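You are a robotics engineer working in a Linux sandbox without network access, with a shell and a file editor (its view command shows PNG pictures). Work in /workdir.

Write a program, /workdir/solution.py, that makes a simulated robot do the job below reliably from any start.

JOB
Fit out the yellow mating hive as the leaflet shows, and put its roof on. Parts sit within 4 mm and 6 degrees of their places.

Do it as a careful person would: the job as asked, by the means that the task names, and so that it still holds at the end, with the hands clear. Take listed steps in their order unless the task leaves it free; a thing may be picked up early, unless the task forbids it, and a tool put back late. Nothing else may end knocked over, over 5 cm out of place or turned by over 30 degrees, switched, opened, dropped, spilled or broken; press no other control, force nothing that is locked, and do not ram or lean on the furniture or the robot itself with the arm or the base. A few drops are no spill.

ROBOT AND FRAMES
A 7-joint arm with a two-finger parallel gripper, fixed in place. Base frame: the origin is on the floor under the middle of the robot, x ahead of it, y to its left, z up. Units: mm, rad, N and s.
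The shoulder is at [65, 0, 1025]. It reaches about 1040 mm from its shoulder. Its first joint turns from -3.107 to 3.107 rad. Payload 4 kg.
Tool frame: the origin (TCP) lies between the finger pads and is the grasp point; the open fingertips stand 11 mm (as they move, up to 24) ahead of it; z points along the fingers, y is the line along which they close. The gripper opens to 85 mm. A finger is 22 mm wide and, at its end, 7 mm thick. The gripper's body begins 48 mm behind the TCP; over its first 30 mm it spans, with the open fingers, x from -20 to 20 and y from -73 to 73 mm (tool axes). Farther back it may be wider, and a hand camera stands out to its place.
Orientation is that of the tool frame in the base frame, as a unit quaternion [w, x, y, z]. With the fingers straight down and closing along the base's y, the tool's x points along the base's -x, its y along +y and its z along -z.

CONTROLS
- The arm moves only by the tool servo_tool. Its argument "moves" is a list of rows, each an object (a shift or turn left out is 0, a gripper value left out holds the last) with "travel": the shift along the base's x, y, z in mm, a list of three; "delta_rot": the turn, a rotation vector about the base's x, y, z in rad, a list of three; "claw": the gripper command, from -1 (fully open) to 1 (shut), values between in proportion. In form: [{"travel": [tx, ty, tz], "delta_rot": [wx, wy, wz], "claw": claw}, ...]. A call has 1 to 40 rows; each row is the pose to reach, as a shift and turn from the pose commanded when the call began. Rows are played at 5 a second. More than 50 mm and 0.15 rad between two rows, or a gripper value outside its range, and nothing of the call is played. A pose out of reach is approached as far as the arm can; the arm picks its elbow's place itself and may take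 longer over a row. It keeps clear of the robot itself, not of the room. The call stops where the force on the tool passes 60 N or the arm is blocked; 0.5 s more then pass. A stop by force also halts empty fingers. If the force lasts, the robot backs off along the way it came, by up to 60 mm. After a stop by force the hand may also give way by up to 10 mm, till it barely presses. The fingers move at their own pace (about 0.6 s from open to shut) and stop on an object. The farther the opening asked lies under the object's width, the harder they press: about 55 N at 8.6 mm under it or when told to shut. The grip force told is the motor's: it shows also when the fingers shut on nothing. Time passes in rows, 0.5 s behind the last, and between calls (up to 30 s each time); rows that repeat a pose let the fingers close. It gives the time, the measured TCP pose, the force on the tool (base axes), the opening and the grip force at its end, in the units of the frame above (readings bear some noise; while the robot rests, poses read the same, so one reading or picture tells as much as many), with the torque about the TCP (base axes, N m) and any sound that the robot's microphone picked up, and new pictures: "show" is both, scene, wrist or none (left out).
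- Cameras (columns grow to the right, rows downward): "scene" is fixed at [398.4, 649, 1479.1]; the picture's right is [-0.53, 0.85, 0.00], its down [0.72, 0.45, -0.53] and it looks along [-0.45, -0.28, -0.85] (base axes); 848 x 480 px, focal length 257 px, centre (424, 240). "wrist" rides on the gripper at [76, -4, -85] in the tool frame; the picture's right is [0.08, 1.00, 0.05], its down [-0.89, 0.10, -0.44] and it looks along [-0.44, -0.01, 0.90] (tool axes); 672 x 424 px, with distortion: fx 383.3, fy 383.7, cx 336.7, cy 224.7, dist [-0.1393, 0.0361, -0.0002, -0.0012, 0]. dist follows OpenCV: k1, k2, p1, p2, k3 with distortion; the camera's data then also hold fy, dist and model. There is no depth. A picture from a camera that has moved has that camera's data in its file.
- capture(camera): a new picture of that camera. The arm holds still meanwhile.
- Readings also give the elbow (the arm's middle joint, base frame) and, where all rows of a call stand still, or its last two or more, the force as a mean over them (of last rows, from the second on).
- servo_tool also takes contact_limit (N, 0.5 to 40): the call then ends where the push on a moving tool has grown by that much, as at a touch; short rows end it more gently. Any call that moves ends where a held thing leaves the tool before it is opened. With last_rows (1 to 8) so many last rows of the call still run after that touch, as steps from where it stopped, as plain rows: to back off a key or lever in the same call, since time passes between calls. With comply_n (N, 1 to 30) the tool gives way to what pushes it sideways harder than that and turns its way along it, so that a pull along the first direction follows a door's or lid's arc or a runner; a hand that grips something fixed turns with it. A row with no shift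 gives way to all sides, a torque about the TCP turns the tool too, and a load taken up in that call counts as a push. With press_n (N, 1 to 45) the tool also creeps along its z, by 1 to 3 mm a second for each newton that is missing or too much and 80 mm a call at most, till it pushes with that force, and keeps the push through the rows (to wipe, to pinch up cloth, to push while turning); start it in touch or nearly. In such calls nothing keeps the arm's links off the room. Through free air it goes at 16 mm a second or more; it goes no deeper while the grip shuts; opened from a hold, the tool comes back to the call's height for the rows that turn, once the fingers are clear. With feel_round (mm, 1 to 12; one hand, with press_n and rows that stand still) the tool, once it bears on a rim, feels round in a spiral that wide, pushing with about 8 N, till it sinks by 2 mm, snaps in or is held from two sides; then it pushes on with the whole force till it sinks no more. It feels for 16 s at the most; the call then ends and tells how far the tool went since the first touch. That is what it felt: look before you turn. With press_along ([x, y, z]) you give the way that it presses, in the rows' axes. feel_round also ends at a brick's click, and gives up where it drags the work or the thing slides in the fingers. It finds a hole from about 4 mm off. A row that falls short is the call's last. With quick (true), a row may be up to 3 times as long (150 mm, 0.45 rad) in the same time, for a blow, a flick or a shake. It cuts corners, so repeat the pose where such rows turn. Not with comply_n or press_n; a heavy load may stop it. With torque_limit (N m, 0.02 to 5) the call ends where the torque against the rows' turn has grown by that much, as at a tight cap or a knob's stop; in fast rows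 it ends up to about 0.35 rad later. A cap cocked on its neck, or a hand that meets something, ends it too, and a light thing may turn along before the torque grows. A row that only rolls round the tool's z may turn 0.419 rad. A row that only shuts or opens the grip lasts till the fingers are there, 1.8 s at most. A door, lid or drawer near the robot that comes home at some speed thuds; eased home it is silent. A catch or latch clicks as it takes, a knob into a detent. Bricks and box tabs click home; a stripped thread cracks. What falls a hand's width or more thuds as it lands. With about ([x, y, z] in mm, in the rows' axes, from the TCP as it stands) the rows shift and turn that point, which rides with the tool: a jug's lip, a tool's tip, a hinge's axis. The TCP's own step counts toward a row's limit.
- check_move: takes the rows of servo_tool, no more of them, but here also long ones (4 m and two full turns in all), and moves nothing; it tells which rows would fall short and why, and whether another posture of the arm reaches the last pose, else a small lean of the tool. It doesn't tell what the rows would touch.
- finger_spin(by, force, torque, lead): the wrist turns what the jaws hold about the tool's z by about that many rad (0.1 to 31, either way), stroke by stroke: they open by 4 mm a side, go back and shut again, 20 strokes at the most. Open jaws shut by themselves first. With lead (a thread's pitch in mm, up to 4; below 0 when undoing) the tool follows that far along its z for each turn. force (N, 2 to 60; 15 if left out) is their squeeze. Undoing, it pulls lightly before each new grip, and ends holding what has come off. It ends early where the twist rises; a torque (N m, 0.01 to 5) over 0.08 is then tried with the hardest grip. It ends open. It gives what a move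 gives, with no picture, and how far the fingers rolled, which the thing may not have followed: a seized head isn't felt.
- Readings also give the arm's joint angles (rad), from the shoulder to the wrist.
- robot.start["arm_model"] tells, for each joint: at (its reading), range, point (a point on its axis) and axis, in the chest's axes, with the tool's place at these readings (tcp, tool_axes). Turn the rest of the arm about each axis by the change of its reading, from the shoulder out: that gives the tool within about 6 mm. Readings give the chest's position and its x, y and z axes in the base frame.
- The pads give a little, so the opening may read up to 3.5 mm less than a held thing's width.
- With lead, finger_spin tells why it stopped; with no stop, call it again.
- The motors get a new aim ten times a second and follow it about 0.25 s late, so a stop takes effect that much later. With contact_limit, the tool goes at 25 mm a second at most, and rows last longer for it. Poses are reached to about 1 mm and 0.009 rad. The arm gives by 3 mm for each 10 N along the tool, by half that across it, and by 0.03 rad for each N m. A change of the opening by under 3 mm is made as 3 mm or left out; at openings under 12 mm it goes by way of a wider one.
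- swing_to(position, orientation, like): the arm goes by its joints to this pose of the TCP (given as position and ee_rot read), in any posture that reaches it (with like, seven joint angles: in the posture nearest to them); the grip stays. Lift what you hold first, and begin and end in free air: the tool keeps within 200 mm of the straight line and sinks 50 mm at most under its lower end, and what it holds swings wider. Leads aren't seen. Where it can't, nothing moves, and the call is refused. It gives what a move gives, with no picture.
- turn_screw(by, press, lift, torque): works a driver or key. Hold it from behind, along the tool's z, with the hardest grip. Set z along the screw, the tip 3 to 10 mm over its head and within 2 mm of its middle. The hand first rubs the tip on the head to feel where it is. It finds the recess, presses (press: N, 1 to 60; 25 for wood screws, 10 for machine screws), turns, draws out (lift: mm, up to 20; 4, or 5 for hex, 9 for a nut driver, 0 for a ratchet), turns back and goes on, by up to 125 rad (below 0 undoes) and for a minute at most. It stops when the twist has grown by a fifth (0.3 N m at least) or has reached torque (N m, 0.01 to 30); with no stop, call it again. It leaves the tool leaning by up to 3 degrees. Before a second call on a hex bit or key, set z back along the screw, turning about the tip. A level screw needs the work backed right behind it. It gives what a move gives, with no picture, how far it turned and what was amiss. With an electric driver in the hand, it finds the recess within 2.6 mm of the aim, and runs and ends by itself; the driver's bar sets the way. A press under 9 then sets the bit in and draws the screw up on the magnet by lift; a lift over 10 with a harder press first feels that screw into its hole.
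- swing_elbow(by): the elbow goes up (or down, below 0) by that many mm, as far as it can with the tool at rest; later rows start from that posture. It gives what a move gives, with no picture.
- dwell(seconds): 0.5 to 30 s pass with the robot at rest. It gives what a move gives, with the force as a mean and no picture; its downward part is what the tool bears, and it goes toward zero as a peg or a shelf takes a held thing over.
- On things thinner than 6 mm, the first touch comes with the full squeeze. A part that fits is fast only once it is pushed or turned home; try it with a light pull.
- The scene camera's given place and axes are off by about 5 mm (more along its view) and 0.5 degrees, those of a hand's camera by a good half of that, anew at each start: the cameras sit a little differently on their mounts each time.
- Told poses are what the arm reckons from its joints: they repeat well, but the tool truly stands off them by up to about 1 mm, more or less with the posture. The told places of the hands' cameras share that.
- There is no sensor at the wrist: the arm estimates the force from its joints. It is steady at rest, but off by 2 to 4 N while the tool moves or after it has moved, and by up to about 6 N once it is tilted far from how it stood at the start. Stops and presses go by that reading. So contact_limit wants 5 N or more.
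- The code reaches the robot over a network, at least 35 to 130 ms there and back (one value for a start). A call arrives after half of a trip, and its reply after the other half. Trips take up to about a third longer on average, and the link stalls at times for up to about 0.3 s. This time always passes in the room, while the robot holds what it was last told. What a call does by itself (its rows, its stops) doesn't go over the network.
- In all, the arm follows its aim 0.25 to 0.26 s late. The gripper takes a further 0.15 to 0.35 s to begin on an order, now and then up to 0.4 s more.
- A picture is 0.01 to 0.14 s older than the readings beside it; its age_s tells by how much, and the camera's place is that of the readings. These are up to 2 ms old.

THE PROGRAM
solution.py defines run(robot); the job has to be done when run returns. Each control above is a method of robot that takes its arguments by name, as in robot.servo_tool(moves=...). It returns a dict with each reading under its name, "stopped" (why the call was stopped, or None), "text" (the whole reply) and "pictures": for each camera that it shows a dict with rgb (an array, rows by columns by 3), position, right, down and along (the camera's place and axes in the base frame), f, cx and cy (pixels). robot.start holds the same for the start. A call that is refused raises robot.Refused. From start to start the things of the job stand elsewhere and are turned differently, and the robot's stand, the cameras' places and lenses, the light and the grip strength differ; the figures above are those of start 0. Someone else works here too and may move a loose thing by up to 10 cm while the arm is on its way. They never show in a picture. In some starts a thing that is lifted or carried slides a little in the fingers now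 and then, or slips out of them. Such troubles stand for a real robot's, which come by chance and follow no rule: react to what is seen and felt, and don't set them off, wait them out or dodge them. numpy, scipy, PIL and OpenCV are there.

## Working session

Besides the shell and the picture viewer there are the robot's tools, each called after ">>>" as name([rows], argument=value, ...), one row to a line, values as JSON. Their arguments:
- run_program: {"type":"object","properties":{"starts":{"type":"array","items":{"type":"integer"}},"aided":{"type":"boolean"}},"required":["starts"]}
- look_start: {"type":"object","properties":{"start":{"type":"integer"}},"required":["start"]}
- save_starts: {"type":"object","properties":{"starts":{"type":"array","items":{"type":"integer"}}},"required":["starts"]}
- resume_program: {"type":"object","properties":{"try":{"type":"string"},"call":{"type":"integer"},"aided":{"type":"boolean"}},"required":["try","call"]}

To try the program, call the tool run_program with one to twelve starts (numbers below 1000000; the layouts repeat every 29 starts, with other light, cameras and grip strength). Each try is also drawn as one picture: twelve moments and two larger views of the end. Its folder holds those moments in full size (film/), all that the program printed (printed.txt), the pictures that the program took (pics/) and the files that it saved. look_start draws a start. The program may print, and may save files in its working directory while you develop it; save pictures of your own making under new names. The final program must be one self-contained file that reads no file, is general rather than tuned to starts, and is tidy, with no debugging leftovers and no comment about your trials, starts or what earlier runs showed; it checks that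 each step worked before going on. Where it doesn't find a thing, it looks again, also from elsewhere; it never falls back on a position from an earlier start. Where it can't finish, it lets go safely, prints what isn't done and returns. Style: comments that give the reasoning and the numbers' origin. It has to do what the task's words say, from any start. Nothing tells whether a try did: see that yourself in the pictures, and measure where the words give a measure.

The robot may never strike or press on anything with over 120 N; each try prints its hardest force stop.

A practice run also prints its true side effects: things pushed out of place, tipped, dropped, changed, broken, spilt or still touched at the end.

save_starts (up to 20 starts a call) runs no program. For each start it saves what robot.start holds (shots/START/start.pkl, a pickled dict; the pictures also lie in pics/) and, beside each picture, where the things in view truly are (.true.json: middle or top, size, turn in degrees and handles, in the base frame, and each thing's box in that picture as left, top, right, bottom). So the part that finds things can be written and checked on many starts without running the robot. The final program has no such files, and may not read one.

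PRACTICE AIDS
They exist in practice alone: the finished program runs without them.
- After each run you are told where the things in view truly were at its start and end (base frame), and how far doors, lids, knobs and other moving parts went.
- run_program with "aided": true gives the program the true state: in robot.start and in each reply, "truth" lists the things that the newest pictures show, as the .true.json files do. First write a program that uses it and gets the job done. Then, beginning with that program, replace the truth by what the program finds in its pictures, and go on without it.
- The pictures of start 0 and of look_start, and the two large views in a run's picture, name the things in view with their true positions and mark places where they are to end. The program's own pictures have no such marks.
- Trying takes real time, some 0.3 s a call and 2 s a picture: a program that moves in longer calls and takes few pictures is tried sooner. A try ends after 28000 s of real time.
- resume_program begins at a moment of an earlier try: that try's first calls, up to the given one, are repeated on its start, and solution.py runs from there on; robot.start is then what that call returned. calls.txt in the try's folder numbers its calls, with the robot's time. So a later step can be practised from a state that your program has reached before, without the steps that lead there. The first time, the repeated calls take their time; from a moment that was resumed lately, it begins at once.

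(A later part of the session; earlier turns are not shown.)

```bash
cd /workdir; wc -l src/*.py; cat src/a_head.py src/b_shapes.py src/c_sight.py
```

```text
    88 src/a_head.py
   195 src/b_shapes.py
   289 src/c_sight.py
   379 src/d_scene.py
   197 src/e_arm.py
   435 src/f_plan.py
   371 src/g_job.py
  1954 total
"""Fits out the mating hive in the leaflet's order: queen excluder, feeder, three frames,
entrance slide, crown board, roof.

Every thing is known as a union of boxes, and is located by fitting the edges of that shape to
the pictures. The same fits calibrate the cameras. Grips are chosen by checking candidates
against a model of the arm and the hand. Units are mm, rad, N and s; a pose is a 4 x 4 matrix.
"""
import contextlib
import copy
import functools
import heapq
import itertools
from collections import namedtuple

import cv2
import numpy as np
from scipy.spatial.transform import Rotation

X, Y, Z = np.eye(3)


# ------------------------------------------------------------------------------------ poses

def unit(v):
    return v / np.maximum(np.linalg.norm(v, axis=-1, keepdims=True), 1e-9)


def wrap(angle):
    return (angle + np.pi) % (2 * np.pi) - np.pi


def pose(place=(0, 0, 0), axes=np.eye(3)):
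    T = np.eye(4)
    T[:3, :3], T[:3, 3] = axes, place
    return T


def turn(vector, about=(0, 0, 0)):
    """The pose that turns by a rotation vector about a point."""
    R = cv2.Rodrigues(np.asarray(vector, float))[0]
    return pose(about - R @ about, R)


def swing(a, b):
    """The least rotation vector that takes the direction a to the direction b."""
    return unit(np.cross(a, b)) * np.arccos(np.clip(unit(a) @ unit(b), -1, 1))


def inverse(T):
    return pose(-T[:3, :3].T @ T[:3, 3], T[:3, :3].T)


def apply(T, points):
    return np.asarray(points, float) @ T[:3, :3].T + T[:3, 3]


def difference(A, B):
    """Shift and rotation vector, in base axes, that lead from pose A to pose B."""
    return B[:3, 3] - A[:3, 3], Rotation.from_matrix(B[:3, :3] @ A[:3, :3].T).as_rotvec()


def moved(T, shift=(0, 0, 0), rotation=(0, 0, 0)):
    return pose(T[:3, 3] + shift, turn(rotation)[:3, :3] @ T[:3, :3])


def waypoints(A, B, count):
    """Evenly spaced poses that lead from A to B."""
    shift, rotation = difference(A, B)
    return [moved(A, share * shift, share * rotation) for share in np.arange(1, count + 1) / count]


def standing(place, yaw):
    return moved(pose(place), rotation=yaw * Z)


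def yaw_of(T):
    return np.arctan2(T[1, 0], T[0, 0])


def level(angle):
    return np.array([np.cos(angle), np.sin(angle), 0])


def square(axes):
    """The nearest true rotation."""
    U, _, V = np.linalg.svd(axes)
    return U @ V


# ----------------------------------------------------------------------------------- shapes

class Shape:
    """A union of boxes, each given as (x span, y span, z span[, material])."""

    def __init__(self, boxes):
        spans = np.sort(np.array([box[:3] for box in boxes], float), axis=2)
        self.lo, self.hi = spans[..., 0], spans[..., 1]
        self.material = np.array([box[3] if len(box) > 3 else 0 for box in boxes])
        self.corners = np.array([c for box in spans for c in itertools.product(*box)])
        self.middle = (self.lo.min(0) + self.hi.max(0)) / 2
        self.radius = np.linalg.norm(self.corners - self.middle, axis=1).max()

    def hides(self, eye, points):
        """Which of the points lie behind the shape, seen from the eye."""
        rays = points - eye
        rays = np.where(abs(rays) < 1e-9, 1e-9, rays)[:, None]
        a, b = (self.lo - eye) / rays, (self.hi - eye) / rays
        enter, leave = np.minimum(a, b).max(2), np.maximum(a, b).min(2)
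        return ((0 < enter) & (enter < np.minimum(leave, 1))).any(1)


class Model(Shape):
    """A shape with points, some 5 mm apart, on those edges that can show in a picture."""

    def __init__(self, boxes, least=1):
        super().__init__(boxes)
        samples = {}
        for (lo, hi), a, i, j in itertools.product(zip(self.lo, self.hi), range(3), (0, 1), (0, 1)):
            along, u, v = np.roll(np.eye(3), -a, axis=0)
            start = lo + (hi - lo) * (i * u + j * v)
            u, v = u * (2 * i - 1), v * (2 * j - 1)
            quarters = np.array([-u - v, u - v, u + v, v - u])
            count = max(int((hi[a] - lo[a]) / 5) + 1, least)
            for step in (np.arange(count) + 0.5) / count:
                point = start + step * (hi - lo) * along
                probes = (point + 0.05 * quarters)[:, None]
                inside = ((probes > self.lo) & (probes < self.hi)).all(2)
                filled = inside.any(1)
                flush = filled.sum() == 2 and np.ptp(self.material[inside.argmax(1)][filled]) == 0
                if not (flush or filled.all()):
                    samples[tuple(point.round(1))] = (
                        point, along, u, v, unit(quarters[~filled].sum(0)), filled.sum() == 1)
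        # u and v are the normals of the two faces that meet at the edge.
        self.points, self.along, self.u, self.v, self.out, self.convex = map(
            np.array, zip(*samples.values()))
        self.points -= 0.35 * self.out * self.convex[:, None]     # outer edges are a little blunt

    def aspects(self):
        """For a 9 x 9 x 9 grid of directions, how well each edge point shows from there."""
        def weights(side):
            silhouette = (self.u @ side) * (self.v @ side) < 0
            return ~self.hides(self.middle + 350 * side, self.points + 0.75 * self.out) * (0.5 + 0.5 * silhouette)

        return np.reshape([weights(unit(np.array(cell) - 3.99)) for cell in np.ndindex(9, 9, 9)], (9, 9, 9, -1))

    def scaled(self, size):
        twin = copy.copy(self)
        for name in ('lo', 'hi', 'corners', 'middle', 'radius', 'points'):
            setattr(twin, name, getattr(self, name) * size)
        return twin


class Thing:
    """A shape at a pose."""

    def __init__(self, kind, shape, T, found=True):
        self.kind, self.shape, self.T = kind, shape, T
        self.holder = None      # the thing in which it has been set
        self.found = found      # else the pose is no more than a guess

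    def at(self, T):
        return Thing(self.kind, self.shape, T)

    @property
    def middle(self):
        return apply(self.T, self.shape.middle)

    @property
    def heights(self):
        return apply(self.T, self.shape.corners)[:, 2]

    def hides(self, eye, points):
        back = inverse(self.T)
        return self.shape.hides(apply(back, eye), apply(back, points))

    def gap(self, other):
        """A lower bound of the distance to another thing, by separating axes; below 0 they overlap."""
        a, b = self.shape, other.shape
        rough = np.linalg.norm(self.middle - other.middle) - a.radius - b.radius
        if rough > 40:
            return rough
        T = inverse(self.T) @ other.T
        axes = np.vstack([np.eye(3), T[:3, :3].T, np.cross(np.eye(3)[:, None], T[:3, :3].T).reshape(9, 3)])
        axes = unit(axes[np.linalg.norm(axes, axis=1) > 1e-3]).T
        apart = abs(((a.lo + a.hi) / 2 @ axes)[:, None] - apply(T, (b.lo + b.hi) / 2) @ axes)
        reach = ((a.hi - a.lo) @ abs(axes))[:, None] + (b.hi - b.lo) @ abs(T[:3, :3].T @ axes)
        return (apart - reach / 2).max(2).min()


def span(half, middle=0):
    return middle - half, middle + half


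# The kit's measures were taken from close pictures, and are given for its largest size. All of
# it comes at one common size between 0.92 and 1, which the program measures. Each origin lies
# in the middle of the thing's underside. The hive's x points to the feeder's end, and its
# entrance is on the side of -y.
RIM, LEDGE, NOTCH, FLOOR = 116, 110, 100, 10          # heights in the hive
NOTCHES, GROOVE, ENTRANCE = (-80, -40, 0), 28, -40    # places along the hive
WALL, GUIDE_GAP, GUIDE_TOP = 69.6, 4.6, 45            # the outer wall and the slide's guides
SLOT_FLOOR, SLOT_TOP, SHORT_SLOT = 6, 28, -70         # the slotted block
SIDES = (-1, 1)


def hive_boxes():
    boxes = [(span(112), span(WALL), (0, FLOOR)),
             (span(40, ENTRANCE), (-WALL, -WALL - 30), (0, FLOOR))]
    ends = [-100] + [x + s * 12 for x in NOTCHES for s in SIDES] + [100]
    lip = -WALL - GUIDE_GAP
    for s in SIDES:
        lining = (s * 57.5, s * 65.5)
        boxes += [((s * 108, s * 112), span(WALL), (FLOOR, RIM)),
                  (span(108), (s * 65.5, s * WALL), (FLOOR, RIM)),
                  ((s * 100, s * 108), span(65.5), (FLOOR, LEDGE), 1),
                  (span(100), lining, (FLOOR, NOTCH), 1),
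                  (span(2.4, ENTRANCE + s * 25.8), (-WALL, lip), (FLOOR, GUIDE_TOP), 2),
                  (span(5.1, ENTRANCE + s * 23.1), (lip, lip - 3.3), (FLOOR, GUIDE_TOP), 2)]
        boxes += [(ends[i:i + 2], lining, (NOTCH, LEDGE), 1) for i in (0, 2, 4, 6)]
        boxes += [(span(2.5, GROOVE + k * 5), (s * 51.5, s * 57.5), (FLOOR, 92), 2) for k in SIDES]
    return boxes


def stand_boxes():
    boxes = [(span(85), span(69.5), (0, 8))]
    for s in SIDES:
        rail = (s * 57.5, s * 69.5)
        boxes += [(span(7, k * 78), rail, (8, 86)) for k in SIDES] + [(span(85), rail, (86, 99))]
        boxes += [(x, rail, (99, 104)) for x in ((-85, -68), (-42, -13), (13, 42), (68, 85))]
    return boxes


MODELS = {
    'hive': Model(hive_boxes()),
    'stand': Model(stand_boxes()),
    'block': Model([(span(40), span(105), (0, SLOT_FLOOR))]
                   + [(span(6.2, s * 7.95), (-19.5, 104.5), (SLOT_FLOOR, SLOT_TOP)) for s in SIDES]
                   + [(span(30), span(6.2, SHORT_SLOT + s * 7.95), (SLOT_FLOOR, SLOT_TOP))
                      for s in SIDES]),
    'excluder': Model([(span(1.5), span(56), (0, 97))], least=5),      # held, it shows edge on
    'feeder': Model([(span(29), span(55), (0, 27)), (span(26), span(6), (27, 92))]
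                    + [(span(1.5, s * 27.5), span(55), (27, 70)) for s in SIDES]
                    + [(span(26), span(1.5, s * 53.5), (27, 70)) for s in SIDES]),
    'frame': Model([(span(11), span(64.5), (78, 88)), (span(8), span(53), (0, 5)),
                    (span(1), span(47), (5, 78), 1)]
                   + [(span(8), span(3, s * 50), (5, 78)) for s in SIDES]),
    'slide': Model([(span(22), span(1.5), (0, 84)), (span(8), (-17.8, -1.5), (67, 83))]),
    'crown board': Model([(span(106.5), span(64), (0, 5)), (span(40), span(9), (5, 19), 1)]),
    'roof': Model([(span(119), span(76.5), (27, 34)), (span(122), span(79.5), (34, 35)), (span(60), span(11), (35, 53))]
                  + [(span(2, s * 117), span(76.5), (0, 27)) for s in SIDES]
                  + [(span(115), span(2, s * 74.5), (0, 27)) for s in SIDES]),
}

PAD, PAD_THICK, PAD_LONG, WIDEST = 11, 7, 38, 85      # a finger pad (half width), the opening


def tip_ahead(opening):
    """How far the fingertips stand ahead of the TCP: they swing on 57 mm links, from the given
    11 mm when open to 24 mm when shut."""
    return min(24.0, np.sqrt(57 ** 2 - (opening / 2 - 5) ** 2) - 32)


@functools.lru_cache(None)
def hand_shape(opening, lens, pads=True):
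    """The hand in the tool's frame: given measures, and beyond them what the scene camera shows."""
    tip, half = tip_ahead(opening), opening / 2
    boxes = [(span(14.5), span(max(half + 31, 66)), (-92, tip - 62)),     # outer finger links
             (span(20), span(max(half + 8, 30)), (-92, tip - 62)),         # inner ones
             (span(27), span(38), (-90, -78)),                             # the round, tapering body
             (span(39), span(26), (-125, -90)), (span(31), span(41), (-125, -90)),
             (span(46), span(46), (-350, -125)),
             ((-62, -39), span(18), (-130, -80)),                          # plug
             (span(48), (46, 84), (-200, -130)),                           # sensor housing
             ((39, lens[0] + 26), span(17, lens[1]), (-135, lens[2] - 12)),
             (span(20, lens[0]), span(17, lens[1]), (lens[2] - 12, lens[2] + 6))]   # camera
    for s in SIDES:
        boxes += [(span(wide), (s * max(half - inward, 0), s * (half + out)), (tip - 62, tip - back))
                  for wide, inward, out, back in ((20, 15, 0, 52), (20, 0, 21, PAD_LONG), (14.5, 0, 34, PAD_LONG))]
        if pads:
            boxes += [(span(PAD), (s * half, s * (half + PAD_THICK)), (tip - PAD_LONG, tip)),
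                      (span(8), (s * half, s * (half + 13)), (tip - PAD_LONG, tip - 5.5))]     # its backing
    return Shape(boxes)



# ---------------------------------------------------------------- fitting shapes to pictures

# The two strongly coloured parts: two colour ratios (as logarithms) that mark them; the least that
# these reach from afar and from close by, where grazing sight pales the excluder; and what an edge
# still counts without a change of colour, as a bench may be as red as the slide.
HUES = {'excluder': (((-1, 1, 0), (0, 1, -1)), 0.08, -0.2, 0),
        'slide': (((1, -1, 0), (1, 0, -1)), 0.3, 0.3, 0.6)}


def logarithm(light):
    """In logarithms an edge has the same contrast in light and shade. The offset quiets the grain."""
    return np.log(np.maximum(light, 0) + 25)


class View:
    """A picture of the hand's camera, with what may hide something in it: the hand with its
    load as they stood then, and the things."""

    def __init__(self, picture, hand, things):
        self.hand, self.things = hand, things
        axes = square(np.column_stack([picture['right'], picture['down'], picture['along']]))
        self.T = self.told = pose(picture['position'], axes)
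        self.focus = np.array([picture['f'], picture.get('fy', picture['f'])])
        self.centre = np.array([picture['cx'], picture['cy']]) - 0.5    # to pixel middles
        self.distortion = picture.get('dist', np.zeros(5))
        self.image = cv2.GaussianBlur(np.float32(picture['rgb']), (0, 0), 0.6)

    def project(self, points):
        p = apply(inverse(self.T), points)
        x, y = np.moveaxis(p[..., :2] / np.maximum(p[..., 2:], 1), -1, 0)
        k1, k2, p1, p2, k3 = self.distortion
        r = np.minimum(x * x + y * y, 3.5)       # the polynomial holds only within the picture
        k = 1 + r * (k1 + r * (k2 + r * k3)) + 2 * np.clip(p1 * y + p2 * x, -0.02, 0.02)
        return np.stack([x * k + p2 * r, y * k + p1 * r], -1) * self.focus + self.centre

    def sees(self, points, things):
        pixels = self.project(points)
        seen = ((pixels > 4) & (pixels < np.array(self.image.shape[1::-1]) - 5)).all(1)
        seen &= (points - self.T[:3, 3]) @ self.T[:3, 2] > 20
        for thing in things:
            if seen.any():
                seen[seen] = ~thing.hides(self.T[:3, 3], points[seen])
        return seen

    def light(self, pixels):
        return cv2.remap(self.image, np.float32(pixels), None, cv2.INTER_CUBIC,
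                         borderMode=cv2.BORDER_REPLICATE)


class Outline:
    """Those edge points of a thing that show in a view, and what the picture holds across them."""

    def __init__(self, view, thing):
        self.view, self.thing = view, thing
        shape = thing.shape
        others = [other for other in view.hand + view.things if other.found and other.shape is not shape]
        points = apply(thing.T, shape.points + 0.75 * shape.out)
        # Other things are given some slack, as the poses of things in touch may overlap a little.
        self.seen = view.sees(points, [thing]) & view.sees(points + 4 * unit(view.T[:3, 3] - points), others)
        rays = apply(inverse(thing.T), view.T[:3, 3]) - shape.points
        silhouette = shape.convex & ((rays * shape.u).sum(1) * (rays * shape.v).sum(1) < 0)
        self.weight = np.where(silhouette, 1, 0.5)[self.seen]     # creases show by shading only
        if thing.kind in HUES:
            beyond = shape.points + 0.75 * shape.out - 0.5 * rays
            self.contour = (silhouette & ~shape.hides(shape.points[0] + rays[0], beyond))[self.seen]
            self.weight *= np.where(self.contour, 1, 0.5)
        # A point counts by the pixels that it stands for, so edges seen end on count little.
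        self.distance = np.linalg.norm(rays[self.seen], axis=1)
        pixels = 5 * view.focus[0] * np.linalg.norm(np.cross(shape.along, rays)[self.seen], axis=1) / self.distance ** 2
        self.weight *= np.minimum(pixels / 4, np.sqrt(pixels / 4))

    def project(self):
        """Brings the pixels up to date, and the gain: pixels across the edge for 1 mm of shift."""
        shape, T = self.thing.shape, self.thing.T
        self.points = apply(T, shape.points[self.seen])
        self.pixels = self.view.project(self.points)
        slopes = (self.view.project(self.points[:, None] + 0.1 * np.eye(3)) - self.pixels[:, None]) * 10
        self.tangent = unit(np.einsum('ni,nij->nj', shape.along[self.seen] @ T[:3, :3].T, slopes))
        self.normal = self.tangent[:, ::-1] * (-1, 1)
        self.gain = np.einsum('nij,nj->ni', slopes, self.normal)
        return self

    def leverage(self, frame):
        """Pixels across the edge for a shift along, and a turn about, each axis of a frame."""
        torque = np.cross(self.points - frame[:3, 3], self.gain)
        return np.hstack([self.gain @ frame[:3, :3], torque @ frame[:3, :3]])

    def peaks(self, reach):
        """In half pixels from -reach to reach across each edge point: how clear an edge the
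        picture has there (0 to 1), and its exact offset."""
        steps = np.arange(-reach - 2, reach + 2.1, 0.5)
        across = self.pixels[:, None] + steps[:, None] * self.normal[:, None]
        light = sum(self.view.light(across + s * self.tangent[:, None]) for s in (-1.5, 0, 1.5)) / 3
        change = np.linalg.norm(light[:, 4:-2] - light[:, 2:-4], axis=2)
        a, b, c = change[:, :-2], change[:, 1:-1], change[:, 2:]
        colours = logarithm(light)
        contrast = ((colours[:, 5:-3] - colours[:, 3:-5]) ** 2).sum(2)
        # Grain and wood texture stay under 0.05 a pixel; real edges lie at 0.1 to 0.6.
        clear = ((b > a) & (b >= c)) * contrast / (contrast + 0.07 ** 2)
        if self.thing.kind in HUES:
            # The part's colour has to end at its contour, and to go on across its other edges.
            ratios, afar, close, plain = HUES[self.thing.kind]
            hue = ((colours + 0.3 * (light > 249)) @ np.float32(ratios).T).min(2)    # allows for overexposure
            outward = (self.thing.shape.out[self.seen] @ self.thing.T[:3, :3].T * self.gain).sum(1) > 0
            inner, outer = np.where(outward[:, None], (hue[:, :-8], hue[:, 8:]), (hue[:, 8:], hue[:, :-8]))
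            fall = (inner - outer) / np.maximum(inner, 0.3)
            clear *= inner > np.where(self.distance[:, None] < 220, close, afar)
            clear *= np.clip(np.where(self.contour[:, None], 4 * fall, 2 - 3 * abs(fall)), plain, 1)
        return clear, steps[4:-4] + np.clip(0.25 * (a - c) / np.minimum(a - 2 * b + c, -1e-9), -0.5, 0.5)

    def match(self, reach):
        """For each edge point the weight and the offset of the likeliest edge in the picture."""
        clear, offset = self.project().peaks(reach)
        best = np.arange(len(clear)), (clear * np.exp(-1.4 * (offset / reach) ** 2)).argmax(1)
        return clear[best] * self.weight, offset[best]


def outlines(views, thing):
    return [line for line in (Outline(view, thing) for view in views) if len(line.weight) > 5]


def nudged(T, frame, step):
    """The pose after a shift and a turn (six numbers) in the axes of a frame."""
    T = frame @ moved(pose(), step[:3], step[3:]) @ inverse(frame) @ T
    return pose(T[:3, 3], square(T[:3, :3]))      # rounding errors would multiply from fit to fit


def robust_step(A, offset, weight, gone, spread, reach):
    """Least squares that discount stray edges. The unknowns have gone that far from their first
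    guess, and are expected within spread of it."""
    step = np.zeros(len(spread))
    for _ in range(5):
        trust = weight / (1 + (4 * (offset - A @ step) / reach) ** 2) ** 2
        step = np.linalg.solve(A.T * trust @ A + np.diag(spread ** -2.0),
                               A.T @ (trust * offset) - gone / spread ** 2)
    return step


def search(lines, frame, spread):
    """The step within spread that lays most edge points on edges. A random search that narrows
    down, as least squares alone would settle on a neighbouring parallel edge."""
    A = np.vstack([line.project().leverage(frame) for line in lines]) * spread
    lengths = np.linalg.norm(A, axis=1)
    telling = np.flatnonzero(lengths > 0.1 * lengths.max())
    travel = np.sqrt((lengths[telling] ** 2).mean())
    reach = int(min(2.2 * travel, 70)) + 3
    clear = np.vstack([line.peaks(reach)[0] * line.weight[:, None] for line in lines])
    random = np.random.default_rng(0)
    some = random.permutation(telling)[:300]
    A, clear = np.float32(2 * A[some]), np.float32(clear[some])
    starts = np.arange(len(A)) * clear.shape[1]
    steps = np.vstack([np.zeros(6), random.uniform(-1, 1, (2000, 6))])
    for width in 0.3 * 0.6 ** np.arange(6):
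        blurred = cv2.GaussianBlur(clear, (0, 1), max(1.6, 0.8 * width * travel)).ravel()
        columns = np.clip(np.float32(steps) @ A.T + 2 * reach + 0.5, 0, 4 * reach).astype(int)
        score = blurred[starts + columns].sum(1) * (1 - 0.01 * (steps ** 2).sum(1))     # ties go to short steps
        best = steps[np.argsort(-score)[:30]]
        steps = np.vstack([best, np.repeat(best, 25, 0) + width * random.normal(size=(750, 6))])
        steps = np.clip(steps, -1.2, 1.2)
    return best[0] * spread


def support(lines):
    """The share of the edge points that have an edge of the picture within about a pixel. It is
    taken for the worst of the thing's axes, as a shift along some edges leaves those in place."""
    if not lines:
        return 0
    clear, offset = np.hstack([line.match(2) for line in lines])
    found, weight = clear * np.exp(-0.5 * offset ** 2), np.hstack([line.weight for line in lines])
    overall = found.sum() / (weight.sum() + 8)      # a few points alone prove nothing
    telling = np.vstack([unit(line.gain @ line.thing.T[:3, :3]) ** 2 for line in lines])
    return min(overall, ((found @ telling + 4 * overall) / (weight @ telling + 4)).min())


def fit(thing, views, spread, frame=None):
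    """Moves the thing to where the views show it, and gives the support. spread tells how far
    it may be off, along and about the axes of frame (else the base's, at its middle)."""
    frame = pose(thing.middle) if frame is None else frame
    spread = np.array(spread, float)
    lines = outlines(views, thing)
    if not lines:
        return 0
    gone = search(lines, frame, spread)
    thing.T = nudged(thing.T, frame, gone)
    lines = outlines(views, thing)
    for reach in (4, 3, 2) if lines else ():
        weight, offset = np.hstack([line.match(reach) for line in lines])
        A = np.vstack([line.leverage(frame) for line in lines])
        weight /= 1 + (0.5 * A[:, :3]) ** 2 @ np.ones(3)      # from close by the model's own errors count
        step = robust_step(A, offset, weight, gone, spread / 2, reach)
        thing.T, gone = nudged(thing.T, frame, step), gone + step
    return support(lines)


def shows(view, thing):
    """The support that a view gives a thing within 2 mm of its pose."""
    before = thing.T
    rating = fit(thing, [view], (2, 2, 2, 0.01, 0.01, 0.01))
    thing.T = before
    return rating


def best_fit(thing, views, trials, frame):
    """Fits a thing from several first guesses, and keeps the best supported pose. Each trial is
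    a pose, the spreads of the fits that follow one another, and the support that it forfeits
    for being less likely."""
    rated = []
    for thing.T, spreads, doubt in trials:
        rated.append(([fit(thing, views, spread, frame) for spread in spreads][-1] - doubt, thing.T))
    thing.T = max(rated, key=lambda pair: pair[0])[1]


def looked_up(table, *index):
    """The entries nearest to fractional indices."""
    return table.take(np.ravel_multi_index([np.int32(i + 0.5) for i in index], table.shape, 'clip'))


class Clues:
    """The edges in a view that the known things do not account for, prepared for rating many
    poses of a shape at once. Only places within 300 mm of a point on the bench are considered."""

    def __init__(self, view, known, around):
        self.view, self.corner = view, around - (310, 310, 10)
        gx, gy = (cv2.Sobel(logarithm(view.image), -1, axis, 1 - axis) / 8 for axis in (1, 0))
        edges = cv2.Canny(np.int16(1000 * gx), np.int16(1000 * gy), 45, 100, L2gradient=True)
        for line in (line for thing in known if thing.kind in MODELS for line in outlines([view], thing)):
            half = line.project().tangent * 3 * view.focus[0] / line.distance[:, None]
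            strokes = np.stack([line.pixels - half, line.pixels + half], 1)
            cv2.polylines(edges, np.int32(strokes + 0.5), False, 0, 3)
        # For each of twelve directions, the distance to the nearest edge that runs about that way.
        doubled = np.stack([gy * gy - gx * gx, -2 * gx * gy, gx * gx + gy * gy], 3).sum(2)
        doubled = cv2.GaussianBlur(doubled, (0, 0), 1.5) * edges[..., None]
        self.distances = np.array([
            cv2.distanceTransform(np.uint8(doubled @ (np.cos(a), np.sin(a), -0.8) <= 0), cv2.DIST_L2, 3)
            for a in np.arange(12) * np.pi / 6])
        layers = self.corner + 10 + 10 * np.indices((61, 61, 25)).T.reshape(25, -1, 3)
        self.in_sight = np.pad(np.reshape([view.sees(layer, view.hand + known) for layer in layers], (25, 61, 61)).T, 1)

    def rate(self, shape, some, poses, slack):
        """For each pose, how well some of the shape's edge points lie within slack mm of the clues."""
        view, R = self.view, poses[:, :3, :3]
        points = shape.points[some] @ R.transpose(0, 2, 1) + poses[:, None, :3, 3]
        pixels = view.project(points)
        across, down = (view.project(points + shape.along[some] @ R.transpose(0, 2, 1)) - pixels).T
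        scale = view.focus[0] / np.linalg.norm(view.T[:3, 3] - points, axis=2).T
        side = unit(((view.T[:3, 3] - poses[:, None, :3, 3]) @ R)[:, 0] - shape.middle)
        weight = (looked_up(shape.aspects, *(4 + 4 * side.T), some[:, None])
                  * looked_up(self.in_sight, *(points - self.corner).T / 10)
                  * np.minimum(np.hypot(across, down) / scale, 1))
        direction = np.round(np.arctan2(down, across) * 12 / np.pi) % 12
        off = looked_up(self.distances, direction, *pixels.T[::-1]) / (scale * slack)
        return (weight * (np.maximum(1 - off ** 2, 0) - 0.25)).mean(0)     # chance gives about a quarter


def likely_poses(shape, clues, around, random):
    """Poses in which a fallen shape may lie near a point on the bench. Many random ones are rated,
    and the best of them are varied again and again, by less each time."""
    count, quarter_turns = 150000, Rotation.create_group('O')
    edge_points = np.flatnonzero(shape.convex)
    centre = shape.points[edge_points].mean(0)

    def toppled(share, count):
        return Rotation.from_rotvec(random.choice(quarter_turns.as_rotvec(), count) * (random.random((count, 1)) < share))

    # It mostly lies roughly on one of its sides, and as often on the bench as on other things.
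    turns = (Rotation.from_rotvec(random.normal(size=(count, 3)) * random.uniform(0, 0.7, (count, 1)))
             * Rotation.from_rotvec(random.uniform(0, 2 * np.pi, (count, 1)) * Z) * toppled(0.6, count))
    places = around + random.normal(size=(count, 3)) * random.uniform(30, 130, (count, 1)) * (1, 1, 0)
    places[:, 2] += np.maximum(random.uniform(-RIM, RIM, count), 0) - (turns.inv().apply(Z) @ (shape.corners - centre).T).min(1)
    for slack, points, keep in ((16, 40, 2000), (12, 48, 800), (9, 64, 400), (7, 64, 200), (5, 96, 100),
                                (4, 96, 50), (3, 128, 25), (3, 128, 10)):
        poses = np.tile(pose(), (len(places), 1, 1))
        poses[:, :3, :3], poses[:, :3, 3] = turns.as_matrix(), places - turns.apply(centre)
        some = edge_points[np.linspace(0, len(edge_points) - 1, points).astype(int)]
        rating = np.hstack([sum(clue.rate(shape, some, batch, slack) for clue in clues)
                            for batch in np.array_split(poses, len(poses) // 400)])
        rating -= (poses[:, 2, :3] @ shape.corners.T).min(1) + poses[:, 2, 3] < around[2] - slack
        # Of poses that are much alike only one goes on, so that rivals stay in the race.
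        order = np.argsort(-rating)
        likeness = np.int32(np.hstack([places / 25, 2 * poses[:, :3, 2], 2 * abs(poses[:, :3, 0])]))
        best = order[np.sort(np.unique(likeness[order], axis=0, return_index=True)[1])[:keep]]
        parents = np.resize(best, 2000 * slack)
        shifts, tilts = random.normal(0, slack / 2, (2, len(parents), 3))
        places = np.vstack([places[best], places[parents] + shifts])
        turns = Rotation.concatenate([turns[best], Rotation.from_rotvec(1.5 * tilts / shape.radius) * turns[parents]
                                      * toppled(0.2, len(parents))])
    return poses[best]
```

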